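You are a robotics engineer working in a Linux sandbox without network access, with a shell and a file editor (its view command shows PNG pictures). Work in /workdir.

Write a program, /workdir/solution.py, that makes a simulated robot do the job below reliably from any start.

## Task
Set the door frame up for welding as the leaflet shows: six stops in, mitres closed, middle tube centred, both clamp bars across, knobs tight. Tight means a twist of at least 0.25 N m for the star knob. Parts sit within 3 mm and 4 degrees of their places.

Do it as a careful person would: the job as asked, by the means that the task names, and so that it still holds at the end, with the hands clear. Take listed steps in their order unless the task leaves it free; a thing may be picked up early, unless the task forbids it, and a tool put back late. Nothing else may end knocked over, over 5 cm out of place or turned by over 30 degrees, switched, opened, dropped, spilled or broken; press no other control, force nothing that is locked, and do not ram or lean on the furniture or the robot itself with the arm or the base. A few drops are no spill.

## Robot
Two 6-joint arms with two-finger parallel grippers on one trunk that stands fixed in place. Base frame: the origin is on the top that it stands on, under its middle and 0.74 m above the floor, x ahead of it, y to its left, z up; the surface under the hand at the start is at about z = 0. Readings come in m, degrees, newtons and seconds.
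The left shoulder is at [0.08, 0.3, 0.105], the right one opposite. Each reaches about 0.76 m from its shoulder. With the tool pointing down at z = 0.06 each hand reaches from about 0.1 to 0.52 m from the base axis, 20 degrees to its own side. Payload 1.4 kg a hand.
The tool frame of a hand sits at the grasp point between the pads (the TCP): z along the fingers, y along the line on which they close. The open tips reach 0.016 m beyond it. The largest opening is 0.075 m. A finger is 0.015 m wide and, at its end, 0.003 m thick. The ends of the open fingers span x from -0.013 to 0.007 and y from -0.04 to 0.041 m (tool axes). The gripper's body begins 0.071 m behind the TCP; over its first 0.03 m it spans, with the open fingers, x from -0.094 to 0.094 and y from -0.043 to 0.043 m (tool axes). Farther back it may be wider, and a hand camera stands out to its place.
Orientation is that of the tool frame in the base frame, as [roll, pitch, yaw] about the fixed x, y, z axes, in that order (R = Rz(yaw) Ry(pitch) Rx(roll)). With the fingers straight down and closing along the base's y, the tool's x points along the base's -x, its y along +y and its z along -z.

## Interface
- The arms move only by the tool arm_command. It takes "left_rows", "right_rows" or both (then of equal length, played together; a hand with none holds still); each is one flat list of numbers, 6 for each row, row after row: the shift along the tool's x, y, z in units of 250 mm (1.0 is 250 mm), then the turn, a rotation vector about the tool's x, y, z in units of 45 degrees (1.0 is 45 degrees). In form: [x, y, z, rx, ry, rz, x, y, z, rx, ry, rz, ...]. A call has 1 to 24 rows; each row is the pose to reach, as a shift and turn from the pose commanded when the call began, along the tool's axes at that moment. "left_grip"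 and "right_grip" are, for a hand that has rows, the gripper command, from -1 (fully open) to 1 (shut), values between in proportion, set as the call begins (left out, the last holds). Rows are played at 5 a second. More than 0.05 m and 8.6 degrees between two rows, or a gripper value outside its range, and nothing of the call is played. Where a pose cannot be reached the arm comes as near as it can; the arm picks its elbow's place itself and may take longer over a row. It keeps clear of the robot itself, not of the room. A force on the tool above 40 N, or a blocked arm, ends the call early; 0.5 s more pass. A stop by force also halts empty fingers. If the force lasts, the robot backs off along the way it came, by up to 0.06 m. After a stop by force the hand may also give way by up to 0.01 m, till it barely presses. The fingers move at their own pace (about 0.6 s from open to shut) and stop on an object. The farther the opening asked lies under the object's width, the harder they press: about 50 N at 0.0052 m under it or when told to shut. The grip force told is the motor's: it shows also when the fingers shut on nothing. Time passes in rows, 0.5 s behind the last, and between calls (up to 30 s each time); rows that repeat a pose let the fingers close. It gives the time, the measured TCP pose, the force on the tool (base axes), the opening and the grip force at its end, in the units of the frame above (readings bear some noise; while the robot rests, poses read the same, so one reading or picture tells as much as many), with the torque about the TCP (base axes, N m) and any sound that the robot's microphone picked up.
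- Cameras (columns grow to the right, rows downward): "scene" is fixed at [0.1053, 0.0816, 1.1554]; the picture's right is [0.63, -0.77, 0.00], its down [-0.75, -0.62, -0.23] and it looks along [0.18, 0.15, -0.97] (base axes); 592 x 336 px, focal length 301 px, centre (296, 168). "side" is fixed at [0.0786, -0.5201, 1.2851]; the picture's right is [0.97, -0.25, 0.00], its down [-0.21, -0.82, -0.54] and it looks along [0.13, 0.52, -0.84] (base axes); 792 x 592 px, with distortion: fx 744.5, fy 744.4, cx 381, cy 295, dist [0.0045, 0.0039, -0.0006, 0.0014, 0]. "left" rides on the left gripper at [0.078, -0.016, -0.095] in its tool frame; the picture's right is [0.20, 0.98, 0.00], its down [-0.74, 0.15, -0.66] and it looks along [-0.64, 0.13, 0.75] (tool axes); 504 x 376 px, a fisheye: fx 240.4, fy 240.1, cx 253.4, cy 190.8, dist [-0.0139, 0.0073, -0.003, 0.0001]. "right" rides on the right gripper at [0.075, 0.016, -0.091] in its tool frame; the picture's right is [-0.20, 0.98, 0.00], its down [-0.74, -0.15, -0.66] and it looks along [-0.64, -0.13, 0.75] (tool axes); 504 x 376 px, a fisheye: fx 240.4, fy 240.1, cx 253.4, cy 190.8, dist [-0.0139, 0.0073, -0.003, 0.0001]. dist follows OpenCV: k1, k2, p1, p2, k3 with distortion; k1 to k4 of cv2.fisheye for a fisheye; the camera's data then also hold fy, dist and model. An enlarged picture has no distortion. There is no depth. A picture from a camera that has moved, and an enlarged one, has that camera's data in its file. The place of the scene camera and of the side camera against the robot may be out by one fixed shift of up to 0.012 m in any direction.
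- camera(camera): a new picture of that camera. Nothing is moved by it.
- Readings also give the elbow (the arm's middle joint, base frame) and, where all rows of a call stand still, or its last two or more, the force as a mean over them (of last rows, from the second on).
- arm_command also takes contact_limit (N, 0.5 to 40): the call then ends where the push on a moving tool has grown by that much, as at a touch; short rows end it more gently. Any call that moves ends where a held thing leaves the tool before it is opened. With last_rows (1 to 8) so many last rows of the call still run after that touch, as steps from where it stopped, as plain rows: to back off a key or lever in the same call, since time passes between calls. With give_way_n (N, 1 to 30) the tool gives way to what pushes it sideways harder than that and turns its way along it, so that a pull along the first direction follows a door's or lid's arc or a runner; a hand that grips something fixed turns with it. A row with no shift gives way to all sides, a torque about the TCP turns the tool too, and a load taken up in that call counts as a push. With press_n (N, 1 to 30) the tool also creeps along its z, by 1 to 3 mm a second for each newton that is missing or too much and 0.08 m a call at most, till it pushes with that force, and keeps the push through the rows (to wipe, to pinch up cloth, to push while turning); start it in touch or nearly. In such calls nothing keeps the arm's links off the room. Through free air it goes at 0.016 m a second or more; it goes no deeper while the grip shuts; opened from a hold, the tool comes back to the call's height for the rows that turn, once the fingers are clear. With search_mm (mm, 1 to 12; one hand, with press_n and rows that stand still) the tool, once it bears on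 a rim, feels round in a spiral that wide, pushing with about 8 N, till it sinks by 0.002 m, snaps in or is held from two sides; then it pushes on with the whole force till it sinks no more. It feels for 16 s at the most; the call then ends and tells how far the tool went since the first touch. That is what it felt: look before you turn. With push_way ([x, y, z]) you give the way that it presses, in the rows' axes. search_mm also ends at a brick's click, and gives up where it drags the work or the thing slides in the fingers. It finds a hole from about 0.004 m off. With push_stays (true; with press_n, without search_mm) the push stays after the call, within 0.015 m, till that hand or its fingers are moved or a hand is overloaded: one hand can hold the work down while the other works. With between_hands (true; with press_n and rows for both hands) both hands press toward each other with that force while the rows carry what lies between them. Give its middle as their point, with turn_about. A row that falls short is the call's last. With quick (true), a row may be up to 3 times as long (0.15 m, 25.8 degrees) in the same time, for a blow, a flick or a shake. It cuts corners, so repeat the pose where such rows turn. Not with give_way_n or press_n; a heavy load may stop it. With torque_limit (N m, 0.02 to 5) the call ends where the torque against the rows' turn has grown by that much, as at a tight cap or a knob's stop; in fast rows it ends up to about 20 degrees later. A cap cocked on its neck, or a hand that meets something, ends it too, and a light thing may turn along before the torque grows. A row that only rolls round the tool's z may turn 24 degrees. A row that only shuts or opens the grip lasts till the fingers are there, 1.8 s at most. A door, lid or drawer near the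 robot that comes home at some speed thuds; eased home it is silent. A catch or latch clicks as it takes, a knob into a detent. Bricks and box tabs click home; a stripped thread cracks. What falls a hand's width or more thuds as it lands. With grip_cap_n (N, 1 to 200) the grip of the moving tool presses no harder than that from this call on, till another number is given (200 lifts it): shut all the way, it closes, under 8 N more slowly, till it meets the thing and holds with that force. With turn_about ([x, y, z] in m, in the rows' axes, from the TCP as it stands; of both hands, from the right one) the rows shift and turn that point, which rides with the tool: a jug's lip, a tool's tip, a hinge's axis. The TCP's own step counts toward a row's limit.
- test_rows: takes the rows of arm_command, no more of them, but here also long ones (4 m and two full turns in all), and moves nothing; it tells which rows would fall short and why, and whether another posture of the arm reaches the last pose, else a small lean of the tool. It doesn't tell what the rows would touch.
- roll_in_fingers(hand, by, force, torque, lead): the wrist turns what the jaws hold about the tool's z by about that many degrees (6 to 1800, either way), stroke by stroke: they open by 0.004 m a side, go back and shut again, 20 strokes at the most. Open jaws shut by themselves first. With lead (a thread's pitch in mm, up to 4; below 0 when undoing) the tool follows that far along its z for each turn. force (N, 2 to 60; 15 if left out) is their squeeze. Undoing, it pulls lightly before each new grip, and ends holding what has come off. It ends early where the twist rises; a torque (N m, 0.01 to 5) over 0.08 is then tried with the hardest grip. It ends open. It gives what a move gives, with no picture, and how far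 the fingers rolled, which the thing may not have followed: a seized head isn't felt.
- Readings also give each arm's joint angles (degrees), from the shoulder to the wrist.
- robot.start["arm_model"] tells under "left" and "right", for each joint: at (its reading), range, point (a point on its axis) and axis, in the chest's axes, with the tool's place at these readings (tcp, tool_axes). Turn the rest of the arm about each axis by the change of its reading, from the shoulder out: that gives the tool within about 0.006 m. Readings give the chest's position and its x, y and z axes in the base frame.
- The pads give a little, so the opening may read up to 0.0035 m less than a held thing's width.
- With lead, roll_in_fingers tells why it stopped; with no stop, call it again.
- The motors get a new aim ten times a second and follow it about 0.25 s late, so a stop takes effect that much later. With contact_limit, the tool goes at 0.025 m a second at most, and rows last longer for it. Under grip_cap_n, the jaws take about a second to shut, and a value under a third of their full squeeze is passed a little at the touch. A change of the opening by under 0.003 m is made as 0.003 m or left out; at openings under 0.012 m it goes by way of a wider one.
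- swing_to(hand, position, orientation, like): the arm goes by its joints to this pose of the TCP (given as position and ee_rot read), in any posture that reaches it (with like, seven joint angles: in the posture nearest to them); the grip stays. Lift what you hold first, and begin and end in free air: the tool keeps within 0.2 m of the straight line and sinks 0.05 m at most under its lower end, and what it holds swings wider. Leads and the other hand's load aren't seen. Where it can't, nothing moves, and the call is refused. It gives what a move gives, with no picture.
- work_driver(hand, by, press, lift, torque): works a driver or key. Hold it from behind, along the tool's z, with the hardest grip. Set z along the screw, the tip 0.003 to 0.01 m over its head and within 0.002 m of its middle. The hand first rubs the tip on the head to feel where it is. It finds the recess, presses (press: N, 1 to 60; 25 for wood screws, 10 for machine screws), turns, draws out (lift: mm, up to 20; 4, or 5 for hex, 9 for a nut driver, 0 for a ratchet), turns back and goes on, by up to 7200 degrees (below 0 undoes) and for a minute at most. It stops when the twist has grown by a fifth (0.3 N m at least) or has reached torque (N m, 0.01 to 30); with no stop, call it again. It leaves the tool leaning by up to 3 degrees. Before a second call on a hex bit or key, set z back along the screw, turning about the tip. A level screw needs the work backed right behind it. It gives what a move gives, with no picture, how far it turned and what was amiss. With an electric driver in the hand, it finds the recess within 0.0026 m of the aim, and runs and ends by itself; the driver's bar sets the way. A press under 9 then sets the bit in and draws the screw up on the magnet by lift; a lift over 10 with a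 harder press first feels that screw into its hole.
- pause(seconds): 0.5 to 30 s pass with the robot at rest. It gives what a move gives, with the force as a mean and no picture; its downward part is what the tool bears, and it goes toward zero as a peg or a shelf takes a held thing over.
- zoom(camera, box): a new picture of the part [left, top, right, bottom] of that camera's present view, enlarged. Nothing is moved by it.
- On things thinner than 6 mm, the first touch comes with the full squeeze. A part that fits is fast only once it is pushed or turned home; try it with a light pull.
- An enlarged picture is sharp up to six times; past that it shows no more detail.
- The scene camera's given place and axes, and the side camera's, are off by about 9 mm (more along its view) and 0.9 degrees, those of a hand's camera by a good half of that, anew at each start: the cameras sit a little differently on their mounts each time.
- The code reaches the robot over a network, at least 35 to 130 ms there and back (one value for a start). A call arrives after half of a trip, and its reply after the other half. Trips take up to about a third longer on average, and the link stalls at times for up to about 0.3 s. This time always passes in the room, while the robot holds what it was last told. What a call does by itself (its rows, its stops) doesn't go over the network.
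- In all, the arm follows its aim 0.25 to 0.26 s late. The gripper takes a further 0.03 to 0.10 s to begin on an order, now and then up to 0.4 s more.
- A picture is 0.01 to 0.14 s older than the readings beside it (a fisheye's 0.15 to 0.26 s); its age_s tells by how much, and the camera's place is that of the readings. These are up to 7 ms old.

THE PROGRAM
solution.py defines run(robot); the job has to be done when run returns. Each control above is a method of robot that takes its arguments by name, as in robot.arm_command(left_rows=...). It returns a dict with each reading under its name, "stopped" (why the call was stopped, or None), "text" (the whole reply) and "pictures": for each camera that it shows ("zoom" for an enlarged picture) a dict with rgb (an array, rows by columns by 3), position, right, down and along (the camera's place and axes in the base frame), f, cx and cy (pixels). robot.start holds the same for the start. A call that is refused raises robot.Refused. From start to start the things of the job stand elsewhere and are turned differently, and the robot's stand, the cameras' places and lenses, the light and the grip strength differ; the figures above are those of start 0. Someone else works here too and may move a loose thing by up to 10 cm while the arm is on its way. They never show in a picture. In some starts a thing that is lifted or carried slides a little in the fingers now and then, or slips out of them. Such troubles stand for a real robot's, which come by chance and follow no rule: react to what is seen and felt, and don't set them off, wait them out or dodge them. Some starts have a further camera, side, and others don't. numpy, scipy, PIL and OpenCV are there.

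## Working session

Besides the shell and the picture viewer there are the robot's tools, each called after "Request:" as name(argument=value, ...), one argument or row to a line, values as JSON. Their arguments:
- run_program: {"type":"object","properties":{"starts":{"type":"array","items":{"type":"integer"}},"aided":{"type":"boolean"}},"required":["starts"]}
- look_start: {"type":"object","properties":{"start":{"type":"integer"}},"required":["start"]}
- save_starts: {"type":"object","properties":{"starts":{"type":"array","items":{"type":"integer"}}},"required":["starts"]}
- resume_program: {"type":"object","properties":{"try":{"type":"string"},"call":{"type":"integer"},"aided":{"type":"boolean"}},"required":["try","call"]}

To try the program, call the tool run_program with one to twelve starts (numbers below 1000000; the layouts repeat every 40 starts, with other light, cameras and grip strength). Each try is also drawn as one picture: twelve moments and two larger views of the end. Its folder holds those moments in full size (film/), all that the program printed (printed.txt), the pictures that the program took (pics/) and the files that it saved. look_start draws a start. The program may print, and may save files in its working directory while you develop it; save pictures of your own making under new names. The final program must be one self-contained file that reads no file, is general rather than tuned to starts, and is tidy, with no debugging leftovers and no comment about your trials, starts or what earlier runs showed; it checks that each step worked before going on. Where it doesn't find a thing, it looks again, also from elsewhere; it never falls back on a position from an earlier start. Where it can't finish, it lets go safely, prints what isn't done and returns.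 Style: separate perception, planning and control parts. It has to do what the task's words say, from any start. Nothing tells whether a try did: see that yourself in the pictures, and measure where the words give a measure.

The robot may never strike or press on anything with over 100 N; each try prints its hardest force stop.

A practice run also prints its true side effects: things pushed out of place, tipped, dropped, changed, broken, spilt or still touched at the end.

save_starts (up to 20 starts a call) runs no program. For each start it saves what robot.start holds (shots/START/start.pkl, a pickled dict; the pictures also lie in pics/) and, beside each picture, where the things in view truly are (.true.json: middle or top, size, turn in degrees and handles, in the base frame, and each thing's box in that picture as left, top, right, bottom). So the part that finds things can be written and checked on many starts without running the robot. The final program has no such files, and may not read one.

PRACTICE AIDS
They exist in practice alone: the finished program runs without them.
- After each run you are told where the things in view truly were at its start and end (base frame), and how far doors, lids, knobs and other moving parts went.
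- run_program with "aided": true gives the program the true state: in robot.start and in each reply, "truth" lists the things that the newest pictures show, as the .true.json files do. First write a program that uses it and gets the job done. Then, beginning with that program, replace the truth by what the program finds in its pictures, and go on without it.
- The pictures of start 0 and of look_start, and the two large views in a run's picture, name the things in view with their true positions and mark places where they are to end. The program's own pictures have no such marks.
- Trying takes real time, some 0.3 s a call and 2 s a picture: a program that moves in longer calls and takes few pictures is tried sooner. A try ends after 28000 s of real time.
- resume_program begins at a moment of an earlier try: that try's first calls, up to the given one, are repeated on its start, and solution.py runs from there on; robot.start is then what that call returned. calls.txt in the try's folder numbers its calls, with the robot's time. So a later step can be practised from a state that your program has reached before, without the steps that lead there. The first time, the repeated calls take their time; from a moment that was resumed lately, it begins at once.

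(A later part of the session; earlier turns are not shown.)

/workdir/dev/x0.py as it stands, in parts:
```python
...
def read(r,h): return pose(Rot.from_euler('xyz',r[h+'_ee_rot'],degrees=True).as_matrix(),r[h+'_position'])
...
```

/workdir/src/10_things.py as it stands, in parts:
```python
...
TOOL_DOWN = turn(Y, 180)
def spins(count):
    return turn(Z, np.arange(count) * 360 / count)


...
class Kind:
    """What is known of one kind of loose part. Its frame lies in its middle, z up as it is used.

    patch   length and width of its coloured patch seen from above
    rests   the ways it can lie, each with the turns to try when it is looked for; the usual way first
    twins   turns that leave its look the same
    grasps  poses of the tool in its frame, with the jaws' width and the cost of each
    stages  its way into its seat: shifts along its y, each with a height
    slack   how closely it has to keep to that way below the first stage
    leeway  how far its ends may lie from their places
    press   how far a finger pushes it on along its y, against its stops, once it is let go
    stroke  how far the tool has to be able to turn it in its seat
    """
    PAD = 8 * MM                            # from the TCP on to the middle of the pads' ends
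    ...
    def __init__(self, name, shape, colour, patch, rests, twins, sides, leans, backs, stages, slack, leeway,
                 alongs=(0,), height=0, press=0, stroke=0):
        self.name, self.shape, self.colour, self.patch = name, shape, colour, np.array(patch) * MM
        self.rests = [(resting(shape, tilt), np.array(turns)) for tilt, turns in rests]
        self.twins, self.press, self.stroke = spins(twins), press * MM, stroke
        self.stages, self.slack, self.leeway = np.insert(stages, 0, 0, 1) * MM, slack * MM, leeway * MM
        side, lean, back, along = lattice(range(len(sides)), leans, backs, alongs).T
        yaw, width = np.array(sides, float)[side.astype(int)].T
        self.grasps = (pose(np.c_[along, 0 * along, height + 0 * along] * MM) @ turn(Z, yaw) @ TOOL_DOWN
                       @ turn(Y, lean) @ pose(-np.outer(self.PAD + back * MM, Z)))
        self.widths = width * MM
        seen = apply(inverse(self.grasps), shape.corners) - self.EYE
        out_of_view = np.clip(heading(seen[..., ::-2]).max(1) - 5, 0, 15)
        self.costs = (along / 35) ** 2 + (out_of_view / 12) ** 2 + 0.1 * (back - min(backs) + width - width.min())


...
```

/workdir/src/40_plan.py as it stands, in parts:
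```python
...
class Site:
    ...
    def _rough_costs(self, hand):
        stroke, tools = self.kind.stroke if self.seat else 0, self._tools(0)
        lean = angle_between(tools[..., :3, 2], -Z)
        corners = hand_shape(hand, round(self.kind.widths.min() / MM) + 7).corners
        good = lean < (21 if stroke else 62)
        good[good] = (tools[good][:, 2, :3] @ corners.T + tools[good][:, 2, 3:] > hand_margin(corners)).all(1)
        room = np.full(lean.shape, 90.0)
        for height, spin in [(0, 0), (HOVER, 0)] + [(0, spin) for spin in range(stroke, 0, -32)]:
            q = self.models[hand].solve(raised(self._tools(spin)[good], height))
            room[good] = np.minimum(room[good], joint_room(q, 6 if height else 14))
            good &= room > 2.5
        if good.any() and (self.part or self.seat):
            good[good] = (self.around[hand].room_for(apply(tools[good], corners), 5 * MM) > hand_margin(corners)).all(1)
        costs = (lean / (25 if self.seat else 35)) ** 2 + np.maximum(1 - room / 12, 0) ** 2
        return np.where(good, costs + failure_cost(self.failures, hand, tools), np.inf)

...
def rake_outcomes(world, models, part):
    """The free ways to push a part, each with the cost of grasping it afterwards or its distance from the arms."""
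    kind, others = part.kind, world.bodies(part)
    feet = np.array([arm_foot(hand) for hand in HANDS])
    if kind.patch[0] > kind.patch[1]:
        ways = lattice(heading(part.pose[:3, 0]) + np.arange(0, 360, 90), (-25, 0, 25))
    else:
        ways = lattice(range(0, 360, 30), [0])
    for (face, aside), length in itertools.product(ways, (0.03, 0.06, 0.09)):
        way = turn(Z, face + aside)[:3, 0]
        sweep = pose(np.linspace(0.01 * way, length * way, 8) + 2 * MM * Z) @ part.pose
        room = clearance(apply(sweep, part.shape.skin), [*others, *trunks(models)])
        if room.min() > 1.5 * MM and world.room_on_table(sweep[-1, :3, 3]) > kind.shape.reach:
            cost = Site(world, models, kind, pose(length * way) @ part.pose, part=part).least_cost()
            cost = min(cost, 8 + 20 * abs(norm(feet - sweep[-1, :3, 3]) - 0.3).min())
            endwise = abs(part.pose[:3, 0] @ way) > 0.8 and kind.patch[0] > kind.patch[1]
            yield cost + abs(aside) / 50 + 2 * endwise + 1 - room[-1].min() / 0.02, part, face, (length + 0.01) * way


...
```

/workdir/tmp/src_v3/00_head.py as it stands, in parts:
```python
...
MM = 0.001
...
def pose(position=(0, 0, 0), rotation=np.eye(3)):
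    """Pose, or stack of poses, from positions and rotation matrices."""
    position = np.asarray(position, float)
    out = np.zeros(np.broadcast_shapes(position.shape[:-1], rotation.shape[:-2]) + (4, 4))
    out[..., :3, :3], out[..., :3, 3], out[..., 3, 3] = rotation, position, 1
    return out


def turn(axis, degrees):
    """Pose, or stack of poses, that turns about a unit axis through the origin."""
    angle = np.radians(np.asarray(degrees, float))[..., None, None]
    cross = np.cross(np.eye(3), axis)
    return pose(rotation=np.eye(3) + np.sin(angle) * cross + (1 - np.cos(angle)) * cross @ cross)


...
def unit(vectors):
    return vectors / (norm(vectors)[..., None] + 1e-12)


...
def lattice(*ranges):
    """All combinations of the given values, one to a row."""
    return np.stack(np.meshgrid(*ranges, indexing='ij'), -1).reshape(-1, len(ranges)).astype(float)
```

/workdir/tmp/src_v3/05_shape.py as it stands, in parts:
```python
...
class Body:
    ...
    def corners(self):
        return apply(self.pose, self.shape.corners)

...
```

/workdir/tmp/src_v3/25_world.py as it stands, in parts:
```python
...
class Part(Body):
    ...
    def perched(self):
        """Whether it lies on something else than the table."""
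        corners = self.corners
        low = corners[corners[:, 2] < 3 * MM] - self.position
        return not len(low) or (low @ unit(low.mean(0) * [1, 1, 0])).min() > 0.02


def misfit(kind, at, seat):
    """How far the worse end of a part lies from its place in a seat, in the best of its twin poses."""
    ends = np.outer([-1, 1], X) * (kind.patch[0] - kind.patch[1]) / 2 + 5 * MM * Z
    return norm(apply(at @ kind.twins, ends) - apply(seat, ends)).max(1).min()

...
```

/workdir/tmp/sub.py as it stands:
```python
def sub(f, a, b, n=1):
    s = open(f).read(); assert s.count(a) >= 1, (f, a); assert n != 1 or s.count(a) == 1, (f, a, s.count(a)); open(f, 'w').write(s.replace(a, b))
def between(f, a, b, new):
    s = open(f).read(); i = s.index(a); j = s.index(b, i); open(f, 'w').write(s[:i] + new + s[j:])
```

```bash
cd /workdir && cat src/32_plate.py dev/debug.py; cat b.sh r.sh ls.sh tp.sh; cat dev/rl.py; cat tmp/o2.py; cat tmp/sub.py
```

```text
# ---- the plate and the rack

def dark_spots(view, z):
    """Pixels at the middles of dark round spots that have the size of a plate hole on the level z."""
    light = cv2.GaussianBlur(view.rgb.max(2).astype(np.float32), (0, 0), 0.8)
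    span = int(0.03 * view.focal[0] / max(view.eye[2] - z, 0.1)) | 1
    around = cv2.morphologyEx(light, cv2.MORPH_CLOSE, np.ones((span, span), np.uint8))
    outlines, _ = cv2.findContours((light < 0.55 * around).astype(np.uint8), cv2.RETR_LIST, cv2.CHAIN_APPROX_NONE)
    spots = []
    for outline in (o[:, 0] for o in outlines if len(o) >= 10):
        points = view.on_level(outline, z)
        middle = (points.min(0) + points.max(0)) / 2
        radius = norm(points - middle)
        if 4.5 * MM < radius.mean() < 11 * MM and radius.std() < 0.17 * radius.mean() and view.shows(outline).all():
            spots.append(view.pixels(middle))
    return np.array(spots).reshape(-1, 2)


def find_holes(points, holes):
    """The pose at which most of a pattern of holes falls on the points, or None. Its x points away from the robot."""
    gaps, best, found = points[:, None] - points, 0.6 * len(holes), None
    for i, j in np.argwhere(abs(norm(gaps) - norm(holes[1] - holes[0])) < 2.5 * MM)[:60]:
        for quarter in (0, 90):
            yaw = (heading(gaps[i, j]) + quarter + 90) % 180 - 90
            for place in pose(points[i]) @ turn(Z, yaw) @ pose(-holes):
                score = np.maximum(1 - (nearest(apply(place, holes), points)[1] / (9 * MM)) ** 4, 0).sum()
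                if score > best:
                    best, found = score, place
    return found


def find_drilled(view, shape, holes, level, others=()):
    """The plate or the rack, found by its holes and fitted by its edges; None if it does not show."""
    points = view.on_level(dark_spots(view, level), level)
    place = find_holes(points[clearance(points - MM * Z, others) > 0] if len(points) else points, holes)
    if place is None:
        return None
    place, share = fit_body(Body(shape, place), [view], [3 * MM, 3 * MM, 0, 0, 0, 1.5], others)
    return Body(shape, place) if share > 0.35 else None


def align_on_plate(views, world, shift, swing, others=(), searches=0):
    """Corrects the views' common camera by the plate's edges. Returns the correction and the share of edges found."""
    place, share = fit_body(world.plate, views, [shift] * 3 + [swing] * 3,
                            [*world.bodies(world.plate), *others], searches=searches)
    fix = world.plate.pose @ inverse(place)
    for view in views:
        view.camera = fix @ view.camera
    return fix, share


def match_holes(view, plate, error):
    """Turns and shifts a hand camera until the holes that it sees, out by up to an error, fit the plate.

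    Returns how many holes fit.
    """
    spots, start, holes = dark_spots(view, PLATE_TOP), view.camera, apply(plate, HOLES)
    points = view.on_level(spots, PLATE_TOP)
    near = nearest(points, holes)[1] < 0.75 * error
    spots, points = spots[near], points[near]
    best, found, count = 7, start, 0
    for seed in np.argsort(norm(points - view.eye))[:3]:
        for hole in holes[norm(holes - points[seed]) < error]:
            camera = view.camera = pose(hole - points[seed]) @ start
            for reach, tolerance in ((0.08, 0.016), (0.13, 0.012), (0.5, 0.008), (0.5, 0.004)):
                seen = view.on_level(spots, PLATE_TOP)
                index, distance = nearest(seen, holes)
                good = (distance < tolerance) & (norm(seen - hole) < reach)

                def misses(x):
                    view.camera = camera @ small_move(x)
                    return (view.pixels(holes[index[good]]) - spots[good]).ravel()

                robust_solve(misses, [0.01] * 3 + [0.06] * 3, 3, rounds=3)
                camera = view.camera
            score = good.sum() - 20 * norm(camera[:3, 3] - start[:3, 3])
            if score > best:
                best, found, count = score, camera, good.sum()
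    view.camera = found
    return count


def calibrate(model, sightings, rest):
    """Fits an arm's joint zeros, its foot and its camera's mount to where its camera was seen to be.

    A sighting holds joint angles and the camera's pose. The TCP is taken to be nearly
    as read at the joint angles rest. Returns the usual miss, in spreads.
    """
    q, cameras = map(np.array, zip(*sightings))
    mount = model.mount

    def misses(x):
        model.zero, model.foot, model.mount = x[:6], pose(x[6:9]), mount @ small_move(x[9:])
        errors = as_step(inverse(model.tool(q) @ model.mount) @ cameras) / np.repeat([0.8 * MM, np.radians(0.2)], 3)
        return np.r_[errors.ravel(), (model.tool(rest) - tool_pose(model.hand, rest))[:3, 3] / 0.015]

    spread = [1, 0.7, 0.8, 2.5, 2, 2] + [0.015] * 3 + [3.5 * MM] * 3 + [np.radians(0.4)] * 3
    return np.median(abs(robust_solve(misses, spread, 2.5, rounds=12)))


# ---- development hooks
import pickle, time, traceback, builtins
np.set_printoptions(linewidth=200, suppress=True, precision=2)
_LOG = open('log.txt', 'w'); _S = dict(n=0, depth=0, t=0., calls=0, job=None, ims=[], sheet=0)
def log(*a):
    builtins.print('%5.0f %4d' % (_S['t'], _S['calls']), ' ' * _S['depth'], *a, file=_LOG, flush=True)
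def print(*a):
    log('PRINT', *a); builtins.print(*a); _S['prints'] = _S.get('prints', 0) + 1
    if _S['prints'] > _S.get('maxprints', 12): raise SystemExit
def _st(T):
    s = as_step(T); return np.r_[s[:3] * 1e3, np.degrees(s[3:])].round(1)
def _wrap(cls, name, before=None, after=None):
    f = getattr(cls, name)
    def g(self, *a, **k):
        if before: log(name, before(self, *a, **k))
        _S['depth'] += 1
        try: r = f(self, *a, **k)
        finally: _S['depth'] -= 1
        if after: log(name, '->', after(self, r, *a, **k))
        return r
    setattr(cls, name, g)
def _overlay(view, body, others, size=300):
    P = view.pixels(visible_marks(body, view, others)[0]); k = size / view.size.max()
    im = np.zeros((size, size, 3), np.uint8); r = cv2.resize(view.rgb[:, :, ::-1], None, fx=k, fy=k, interpolation=cv2.INTER_AREA); im[:r.shape[0], :r.shape[1]] = r[:size, :size]
    for p in (P + .5) * k - .5: cv2.circle(im, tuple((p * 16).round().astype(int).tolist()), 8, (0, 0, 255), -1, cv2.LINE_AA, 4)
    return im
def _flush():
    ims = _S['ims']
    if not ims: return
    ims += [ims[0] * 0] * (-len(ims) % 5)
    cv2.imwrite('sheet%02d.jpg' % _S['sheet'], np.vstack([np.hstack(ims[i:i + 5]) for i in range(0, len(ims), 5)])); _S['sheet'] += 1; _S['ims'] = []
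_fit = fit_body
def fit_body(body, views, spread, others=(), *a, **k):
    p, s = _fit(body, views, spread, others, *a, **k); _S['share'] = s
    if views[0].size.max() < 600 and _S.get('ready') and not _S.get('quiet'):
        name = getattr(getattr(body, 'kind', None), 'name', 'plate'); _S['n'] += 1
        log('fit#%d' % _S['n'], name, 'share %.2f' % s, 'moved', np.r_[(p[:3, 3] - body.position) * 1e3, _st(p @ inverse(body.pose))[3:]].round(1))
        im = _overlay(views[0], Body(body.shape, p), others); cv2.putText(im, '%d %.2f' % (_S['n'], s), (3, 14), 0, .5, (255, 0, 0), 2); _S['ims'].append(im)
        if len(_S['ims']) == 20: _flush()
    return p, s
def _take_after(self, reply, f=Arm._take):
    f(self, reply); _S['t'] = reply.get('time', 0); self.reply = reply
    for k in reply:
        if 'out of reach' in k: log('SHORT', k, reply[k])
    if reply.get('stopped'): log('STOPPED', reply['stopped'])
    for line in reply.get('text', '').split('\n'):
        if 'sound' in line or 'heard' in line: log('SOUND', line[:200])
Arm._take = _take_after
def _err(arm, T): return 'err', np.r_[(arm.tool - T)[:3, 3] * 1e3, _st(arm.tool @ inverse(T))[3:]].round(1), 'F', arm.reply[arm.hand + '_force']
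def _fmt(t): return ' '.join(map(str, t))
_wrap(Arm, 'move_to', after=lambda s, r, T, *a, **k: _fmt(_err(s, T)))
_wrap(Arm, 'settle', after=lambda s, r, T, *a, **k: _fmt((r, *_err(s, T))))
_wrap(Arm, 'set_opening', after=lambda s, r, o, *a, **k: '%.1f w %.1f' % (o * 1e3, s.width * 1e3))
def _h(s, h): return '%s %s %s at %s lean %d gap %d q %s' % (h.hand, h.site.kind.name, h.site.seat, (h.at[:3, 3] * 1e3).round(), angle_between(h.tool[:3, 2], -Z), round((h.opening - h.width) * 1e3), s.models[h.hand].solve(h.tool).round())
_wrap(Job, 'move', before=lambda s, a, b: _h(s, a) + ' ==> ' + _h(s, b))
_wrap(Job, 'sink', before=lambda *a: '', after=lambda s, r, *a: r)
def _parts(s, *a): return ' '.join('%s%s%s' % (p.kind.name.replace(' ', '')[:5], (p.position * 1e3).round().astype(int).tolist(), '+' if p.seat else '') for p in s.world.parts) + ' n=%d' % len(s.world.parts)
def _seated(s):
    out = []
    for p in s.world.parts:
        if p.seat and p.kind is not STOP:
            seat = s.world.seat_pose(p.kind, p.seat); T = p.pose @ p.kind.twins; T = T[(T[:, :3, 0] @ seat[:3, 0]).argmax()]
            e = np.r_[(inverse(s.world.plate.pose) @ T)[:2, 3] * 1e3, _st(inverse(seat) @ T)[5]]
            out.append('%s(%.1f %.1f %.1f|%.1f)' % (p.kind.name[:3], *e, misfit(p.kind, p.pose, seat) * 1e3))
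    return ' '.join(out)
def _loose(s): return ' '.join('%s%s' % (p.kind.name.replace(' ', '')[:5], (p.position * 1e3).round().astype(int).tolist()) for p in s.world.parts if not p.seat)
def _surveyed(s, r):
    now = _loose(s); before = _S.get('loose', ''); _S['loose'] = now
    new = ' '.join(x for x in now.replace(', ', ',').split() if x not in before.replace(', ', ',').split())
    _save(s)
    return 'n=%d new: %s seated: %s' % (len(s.world.parts), new, _seated(s))
_wrap(Job, 'survey', after=_surveyed)
_KINDS = {k.name: k for k, _ in STEPS}
def _save(job, extra=None):
    w = job.world; fix = lambda d: {k: v for k, v in d.items() if isinstance(v, (np.ndarray, float, int, str, type(None)))}
    st = dict(extra=extra, scene=job.camera.eye.camera, settings={(k.name, n): v for (k, n), v in w.settings.items()}, more=dict(tight=w.tight, failures=w.failures, empty_places=w.empty_places), table=w.table, furn={n: getattr(w, n) and getattr(w, n).pose for n in ('plate', 'rack', 'leaflet', 'wall')},
              parts=[(p.kind.name, fix(vars(p))) for p in w.parts], pics={n: dict(v.picture, rgb=v.rgb.shape) for n, v in [('scene', job.camera.eye)] + [(h, a.eye) for h, a in job.arms.items()]},
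              arms={h: (fix(vars(a)), fix(vars(a.model)), a.load and w.parts.index(a.load)) for h, a in job.arms.items()})
    pickle.dump(st, open('ck_%d.pkl' % _S['calls'], 'wb'))
def _restore(robot, blob, calls):
    import base64; st = pickle.loads(base64.b64decode(blob)); _S.update(calls=calls, ready=1)
    start = dict(robot.start); start['pictures'] = {n: dict(p, rgb=np.zeros(p['rgb'], np.uint8)) for n, p in st['pics'].items()}
    for h in HANDS:
        for k, v in (('_position', [.4, 0, .1]), ('_ee_rot', [180, 0, 180]), ('_width', 0), ('_ft_torque', [0, 0, 0]), ('_joint angles', [0] * 7)): start.setdefault(h + k, v)
    robot.start = start; job = Job(robot); job.camera = FixedCamera(robot, 'scene'); job.camera.eye.camera = st['scene']; w = job.world = World(st['furn']['plate']); w.table = st['table']
    vars(w).update(st['more']); w.settings.update({(_KINDS[k], n): v for (k, n), v in st['settings'].items()})
    for n, shape in (('rack', RACK), ('leaflet', LEAFLET), ('wall', WALL)):
        if st['furn'][n] is not None: setattr(w, n, Body(shape, st['furn'][n]))
    for name, d in st['parts']: w.parts.append(Part(_KINDS[name], d['pose'])); vars(w.parts[-1]).update(d)
    for h, (a, m, load) in st['arms'].items():
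        arm = job.arms[h]; vars(arm).update(a); vars(arm.model).update(m); arm.load = None if load is None else w.parts[load]
    return job, st['extra']
_so = Job.screw_on
def _screw(self, arm, hold):
    _save(self, dict(hand=hold.hand, at=hold.at, grasp=hold.grasp, width=hold.width, opening=hold.opening)); log('screw_on', arm.q, _st(inverse(hold.at) @ arm.load_pose)); return _so(self, arm, hold)
Job.screw_on = _screw
_DATA = []
_pl = Arm._send
def _play(self, commands, **k):
    r0, c0 = self.read, self.command
    try: _pl(self, commands, **k)
    finally: _DATA.append((self.hand, self.load and self.load.kind.name, _S.get('in'), r0, c0, self.read, self.command, self.way.copy(), np.array(commands)[-3:]))
Arm._send = _play
def _tag(name):
    f = getattr(Arm, name)
    def g(self, *a, **k):
        _S['in'] = name + ('' if k.get('free', True) else '!')
        try: return f(self, *a, **k)
        finally: _S['in'] = None
    setattr(Arm, name, g)
_tag('follow'); _tag('nudge')
_wrap(Job, 'get_ready', after=lambda s, r: (_S.update(ready=1), _fmt((s.world.plate.position, _parts(s))))[1])
_wrap(Job, 'stroke', after=lambda s, r, arm, axis, tool: _fmt((r, 'angle %.0f twist %.2f w %.1f' % (arm.angle_about(axis, tool), arm.twist, arm.width * 1e3))))
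_wrap(Job, 'rake', before=lambda s, r: _fmt((r.hand, r.part.kind.name, (r.start[:3, 3] * 1e3).round(), (r.end[:3, 3] * 1e3).round())))
_wrap(Job, 'grip_in_seat', before=lambda *a: '')
_wrap(Job, 'camera_error', after=lambda s, r: r * 1e3)
_wrap(Arm, 'anchor', after=lambda s, r: _fmt((s.hand, s.command - s.read, s.reply.get('stopped'))))
def _permits(self, path, f=Arm.permits):
    r = f(self, path); c = _S.setdefault('perm', [0, 0]); c[int(r)] += 1; return r
Arm.permits = _permits
_pn = plan_next
def plan_next(*a):
    _S['perm'] = [0, 0]; t0 = time.process_time(); r = _pn(*a)
    if sum(_S['perm']) or time.process_time() - t0 > 3: log('planned, search refused/ok', _S['perm'], 'cpu %.0f' % (time.process_time() - t0))
    return r
_wrap(Job, 'search', before=lambda s, k: k.name)
_TN = dict(zip((k for k, _ in STEPS), ('round stop', 'long frame tube', 'short frame tube', 'middle tube', 'clamp bar', 'star knob')))
def _versus(job, part, T):
    if not _S.get('truth'): return ''
    P = job.world.plate; true_plate = np.r_[(P.position[:2] / .05).round() * .05, PLATE_TOP]; L = inverse(P.pose) @ T
    c = [(norm(t['centre'] - true_plate - L[:3, 3]), t) for t in _S['truth'] if t['name'] == _TN[part.kind]]
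    if not c: return ''
    t = min(c, key=lambda e: e[0])[1]; d = t['centre'] - true_plate - L[:3, 3]
    return d * 1e3, (t['yaw'] - heading(L[:3, 0]) + 45) % 90 - 45, L
def _guided(job, r, arm, at, slack):
    v = _versus(job, arm.load, arm.load_pose)
    if not v: return ''
    Rt = (inverse(job.world.plate.pose) @ arm.tool)[:3, :3]
    return 'TRUTH %s %s true-believed %s yaw %.1f tool %s at %s lean %d' % (arm.hand, arm.load.kind.name.replace(' ', '_'), v[0].round(1), v[1], (v[0] @ Rt).round(1), (v[2][:3, 3] * 1e3).round(1), angle_between(arm.tool[:3, 2], -Z))
_wrap(Job, 'guide', after=_guided)
_co = TableMap.colour_of
def _colour_of(self, part, *a):
    c = _co(self, part, *a); _S.setdefault('seatc', []).append('%s%.0f/%.0f' % (part.kind.name[0], 100 * _S['share'], 100 * c)); return c
TableMap.colour_of = _colour_of
_up = update_parts
def update_parts(*a):
    _S.update(quiet=1, seatc=[]); _up(*a); _S['quiet'] = 0; log('seats', *_S['seatc'])
_cal = calibrate
def calibrate(model, sightings, rest):
    e = _cal(model, sightings, rest); log('calibrate', model.hand, len(sightings), '%.2f' % e, model.zero, model.foot[:3, 3] * 1e3); return e
class _Robot:
    def __init__(self, r): self._r = r
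    def __getattr__(self, n):
        v = getattr(self._r, n)
        if n in ('start', 'Refused'): return v
        def g(*a, **k):
            _S['calls'] += 1; r = v(*a, **k)
            if r.get('pictures'): _S['truth'] = r.get('truth'); _S['pic'] = r['pictures']
            return r
        return g
_run = run
def run(robot):
    t0 = time.time()
    try: globals().get('_resume', _run)(_Robot(robot))
    except SystemExit: log('exit')
    except Exception: log(traceback.format_exc()); builtins.print(traceback.format_exc()[-600:])
    log('END real %.0f cpu %.0f' % (time.time() - t0, time.process_time())); _flush(); pickle.dump(_DATA, open('moves.pkl', 'wb'))
#!/bin/sh
cat src/*.py dev/debug.py "$@" > solution.py && python3 -m py_compile solution.py && wc -l solution.py
#!/bin/sh
# r.sh RUNDIR CALL [script with def _body(job, extra)]
python3 - "$@" > tmp/resume.py <<'PY'
import sys,base64
print('_BLOB = %r' % base64.b64encode(open('%s/ck_%s.pkl' % (sys.argv[1], sys.argv[2]), 'rb').read()))
print(open(sys.argv[3]).read() if len(sys.argv) > 3 else 'def _body(job, extra): job.work()')
print('def _resume(robot): _body(*_restore(robot, _BLOB, %s))' % sys.argv[2])
PY
./b.sh tmp/resume.py
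#!/bin/sh
# condensed log: ls.sh RUNDIR
grep -E " move | rake |PRINT|sink ->|survey|STOPPED|SHORT|camera_error|SOUND|END|calibrate|Error|search|stroke -> True|grip_in_seat|File" $1/log.txt | sed -E 's/ q \[[^]]*\]//g; s/new:.*seated://; s/ +/ /g; s/lean/L/g; s/ gap 16//g; s/None at//g' | cut -c1-${2:-170}
#!/bin/sh
cd /workdir; python3 dev/tplan.py $(seq 0 2 38) > tmp/pa0.txt 2>&1 &
python3 dev/tplan.py $(seq 1 2 39) > tmp/pa1.txt 2>&1; wait; cat tmp/pa0.txt tmp/pa1.txt | sort -n > tmp/plan_all.txt
grep -E "FAIL|NOPATH|RAKE|MISS|Error|line" tmp/plan_all.txt | sed -E 's/ [slhmk][LR][0-9]+\/[0-9]+( |$)/ /g; s/ [slhmk][LR][0-9]+\/[0-9]+( |$)/ /g' | cut -c1-220
exec(open('/workdir/dev/lib.py').read())
import json,time,os
def pic(run,f):
    d=json.load(open(f'/workdir/runs/{run}/pics/{f}.json'));d['rgb']=cv2.imread(f'/workdir/runs/{run}/pics/{f}.png')[:,:,::-1].copy();return d
def names(run): return sorted((os.path.basename(f)[:-5] for f in glob.glob(f'/workdir/runs/{run}/pics/*.json') if 'true' not in f),key=lambda n:int(n.split('_')[0]))
def first_overview(run):
    N=names(run);i=[k for k,n in enumerate(N) if n.endswith('scene') and not n.startswith('000')][0]
    return View(stitch(pic(run,N[i]),[pic(run,n) for n in N[i+1:i+10]],3))
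_KINDS={k.name:k for k,_ in STEPS}
def load_ck(run,call):
    st=pickle.load(open(f'/workdir/runs/{run}/ck_{call}.pkl','rb'));w=World(st['furn']['plate']);w.table=st['table']
    for n,shape in (('rack',RACK),('leaflet',LEAFLET),('wall',WALL)):
        if st['furn'][n] is not None: setattr(w,n,Body(shape,st['furn'][n]))
    for name,d in st['parts']: w.parts.append(Part(_KINDS[name],d['pose'])); vars(w.parts[-1]).update(d)
    vars(w).update(st['more']); w.settings.update({(_KINDS[k], n): v for (k, n), v in st['settings'].items()})
    ms={}
    for h,(a,m,load) in st['arms'].items(): ms[h]=ArmModel(h,None); vars(ms[h]).update(m)
    return w,ms,st
def overview_before(run,call,camera):
    N=names(run);C=[l.split() for l in open(f'/workdir/runs/{run}/calls.txt')];C=[c for c in C if c and c[0].isdigit() and c[3] in('camera','zoom')]
    N=[n for n in N if not n.startswith('000')];M={int(c[0]):n for c,n in zip(C,N)}
    k=max(c for c,n in M.items() if n.endswith('scene') and c<=call)
    return View(stitch(pic(run,M[k]),[pic(run,M[k+i]) for i in range(1,10)],3),camera),M
def _body(job, extra):
    job.world.failures.clear()
    n = len([p for p in job.world.parts if p.seat])
    for _ in range(6):
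        try:
            if not job.step(): log('NOTHING'); break
        except Trouble as t:
            print(t); job.let_go()
        if len([p for p in job.world.parts if p.seat]) > n: break
def sub(f, a, b, n=1):
    s = open(f).read(); assert s.count(a) >= 1, (f, a); assert n != 1 or s.count(a) == 1, (f, a, s.count(a)); open(f, 'w').write(s.replace(a, b))
def between(f, a, b, new):
    s = open(f).read(); i = s.index(a); j = s.index(b, i); open(f, 'w').write(s[:i] + new + s[j:])
```

```bash
cd /workdir && cp -r src tmp/src_v4 && cat > tmp/e1.py <<'EOF'
exec(open('tmp/sub.py').read())
T='src/10_things.py'
sub(T, '''    patch   length and width of its coloured patch seen from above
''', '''    patch   length and width of its coloured patch seen from above
    rolls   whether it is long and can lie on a wrong one of its long faces
''')
sub(T, '''        self.twins, self.press, self.stroke = spins(twins), press * MM, stroke
''', '''        self.long, self.rolls = patch[0] > patch[1], patch[0] > patch[1] and len(rests) > 1
        self.twins, self.press, self.stroke = spins(twins), press * MM, stroke
''')
between(T, '''        side, lean, back, along = lattice(''', '''        self.widths = width * MM''', '''        ways = [(0, yaw, width, back) for yaw, width in sides for back in backs]
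        if self.rolls:
            ways += [(roll, yaw, np.ptp(shape.corners[:, 2]) / MM, 8) for yaw, _ in sides for roll in (-90, 90)]
        way, lean, along = lattice(range(len(ways)), leans, alongs).T
        roll, yaw, width, back = np.array(ways, float)[way.astype(int)].T
        self.grasps = (pose(np.c_[along, 0 * along, height + 0 * along] * MM) @ turn(X, roll) @ turn(Z, yaw) @ TOOL_DOWN
                       @ turn(Y, lean) @ pose(-np.outer(self.PAD + back * MM, Z)))
''')
sub(T, '''0.1 * (back - min(backs) + width - width.min())''', '''0.1 * (back - min(backs) + abs(width - sides[0][1]))''')
W='src/25_world.py'
sub(W, '''        return not len(low) or (low @ unit(low.mean(0) * [1, 1, 0])).min() > 0.02
''', '''        return not len(low) or (low @ unit(low.mean(0) * [1, 1, 0])).min() > 0.02

    @property
    def rolled(self):
        """Whether it lies on a wrong one of its long faces, or on an edge."""
        return self.kind.rolls and abs(self.pose[2, 1]) > 0.5
''')
P='src/40_plan.py'
sub(P, '''round(self.kind.widths.min() / MM) + 7)''', '''round(self.kind.widths[0] / MM) + 7)''')
sub(P, '''    if kind.patch[0] > kind.patch[1]:
        ways''', '''    if kind.long:
        ways''')
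sub(P, '''> 0.8 and kind.patch[0] > kind.patch[1]''', '''> 0.8 and kind.long''')
EOF
python3 tmp/e1.py; cat dev/lib.py; cat dev/tplan.py
```

```text
import glob,sys,pickle
sys.path.insert(0,'/workdir/tmp')
from grid import grid
for _f in sorted(glob.glob('/workdir/src/*.py')): exec(compile(open(_f).read(),_f,'exec'))
np.set_printoptions(linewidth=200,suppress=True,precision=2)
def overlay(view,bodies,others=(),k=1,crop=True,col=(0,0,255),size=500):
    im=view.rgb[:,:,::-1].copy();P=[view.pixels(visible_marks(b,view,[o for o in others if o is not b])[0]) for b in bodies]
    P=np.concatenate(P);lo=np.zeros(2)
    if crop and len(P):
        c=(P.min(0)+P.max(0))/2;r=np.ptp(P,axis=0).max()/2+12;lo=c-r;k=size/(2*r)
        im=cv2.warpAffine(im,np.array([[k,0,-lo[0]*k],[0,k,-lo[1]*k]]),(size,size),flags=cv2.INTER_CUBIC)
    elif k!=1: im=cv2.warpAffine(im,np.array([[k,0,0],[0,k,0.]]),tuple(int(v*k) for v in view.size),flags=cv2.INTER_CUBIC)
    for p in (P-lo)*k: cv2.circle(im,tuple((p*16).round().astype(int).tolist()),12,col,-1,cv2.LINE_AA,4)
    return im
def label(im,t):
    cv2.putText(im,t,(3,14),0,0.5,(0,0,0),3);cv2.putText(im,t,(3,14),0,0.5,(255,255,255),1);return im
exec(open('/workdir/dev/lib.py').read())
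import time,json
NAMES={'round stop':STOP,'long frame tube':LONG_TUBE,'short frame tube':SHORT_TUBE,'middle tube':MIDDLE_TUBE,'clamp bar':BAR,'star knob':KNOB}
def truth_pose(t):
    k=NAMES[t['name']];yaw=t['yaw']+{LONG_TUBE:180,SHORT_TUBE:180,BAR:90}.get(k,0)
    return pose(t['centre'])@turn(Z,yaw)@turn(Y,t['tilt'] if t['tilt']>45 else 0)
def oracle(ms,h,path):
    q=np.array(path);q=np.concatenate([np.linspace(a,b,4)[1:] for a,b in zip(q,q[1:])]+[q[:1]]);m=ms[h];skin=hand_shape(h,40).skin[::3]
    def c(bodies): return min(clearance(apply(m.tool(q),skin),bodies,.03).min(),clearance(m.links(q),bodies,.08).min()-LINK_RADIUS)
    return c(trunks(ms,h))>.016 and c([POLE])>.003
def layout(n):
    T={}
    for f in glob.glob(f'/workdir/shots/{n}/pics/*.true.json'):
        for t in json.load(open(f))['things']: T[t['name'],tuple(t['centre'])]=t
    S=pickle.load(open(f'/workdir/shots/{n}/start.pkl','rb'))
    PX,P=json.load(open('/workdir/tmp/plates.json'))[str(n)]
    w=World(pose([PX,P,PLATE_TOP]));w.rack=Body(RACK,pose([PX-.0555,P-.2895,RACK_TOP]))
    w.table=oblong(PX-.4,PX+.45,P-.65,P+.65);w.wall=Body(Shape(block(800,820,-1000,1000,0,120)),pose([PX-.35,0,0]))
    for t in T.values():
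        if t['name'] in NAMES: w.parts.append(Part(NAMES[t['name']],truth_pose(t)))
        elif 'leaflet' in t['name']: w.leaflet=Body(LEAFLET,pose([*t['centre'][:2],0])@turn(Z,t['yaw']+90)@pose([-.0965,0,0]))
    ms={}
    for h in HANDS:
        M=inverse(pose(S[h+'_position'],Rotation.from_euler('xyz',S[h+'_ee_rot'],degrees=True).as_matrix()))@View(S['pictures'][h]).given
        ms[h]=ArmModel(h,M,functools.partial(oracle,ms,h))
    return w,ms
def simulate(w,ms,verbose=False):
    out=[];Q={h:PARKED.copy() for h in HANDS};worst=0
    for _ in range(45):
        t0=time.time();m=plan_next(w,ms);worst=max(worst,time.time()-t0)
        if isinstance(m,Kind):
            out.append('MISSING '+m.name); w.sought.add(m)
            if not w.loose(m): break
            continue
        if not m:
            if w.loose(): out.append('FAIL %s'%[(p.kind.name,p.position.round(3).tolist(),int(heading(p.pose[:3,0] if p.pose[2,2]>.5 else p.pose[:3,2]))) for p in w.loose()][:2])
            break
        if isinstance(m,Rake):
            M=ms[m.hand];d=(m.end-m.start)[:3,3];m.part.pose=pose(d-.01*unit(d))@m.part.pose
            out.append('RAKE%s%d/%d'%(m.hand[0].upper(),angle_between(m.start[:3,2],-Z),norm(d)*1e3))
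            try: plan_path(Surroundings(w,ms,m.hand),PARKED,M.solve(raised(m.start,HOVER)),hand_shape(m.hand,0).skin[::4])
            except Trouble: out.append('NOPATH0')
            continue
        a,b=m;h=a.hand;M=ms[h];p=a.site.part;kind=p.kind;stage=0
        try:
            q=M.solve(raised(a.tool,HOVER));pts=hand_shape(h,round(a.opening/MM)).skin[::4]
            plan_path(Surroundings(w,ms,h),PARKED,q,pts);q2=M.solve(raised(b.tool,HOVER));stage=1
            plan_path(Surroundings(w,ms,h,p),q,q2,np.r_[pts,apply(inverse(a.grasp),kind.shape.skin[::2])]);stage=2
            plan_path(Surroundings(w,ms,h,p),q2,PARKED,pts)
        except Trouble as e:
            out.append('NOPATH%d'%stage)
            if verbose: yield stage,a,b
        p.pose=b.at;p.seat=b.site.seat
        if p.seat and kind is KNOB: w.tight.add(p.seat)
        out.append('%s%s%d/%d%s%s'%(kind.name[0] if kind not in(SHORT_TUBE,KNOB) else 'hk'[kind is KNOB],h[0].upper(),angle_between(a.tool[:3,2],-Z),angle_between(b.tool[:3,2],-Z),'' if p.seat else '*','!'*(int(a.opening-a.width<.008)+int(b.opening-b.width<.008))))
    yield out,worst
if __name__=='__main__':
    for n in map(int,sys.argv[1:]):
        w,ms=layout(n);t0=time.time();out,worst=next(simulate(w,ms))
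        print(n,'y%.2f'%w.plate.position[1],len(w.parts),'t%.0f/%.1f'%(time.time()-t0,worst),' '.join(out),flush=True)
```

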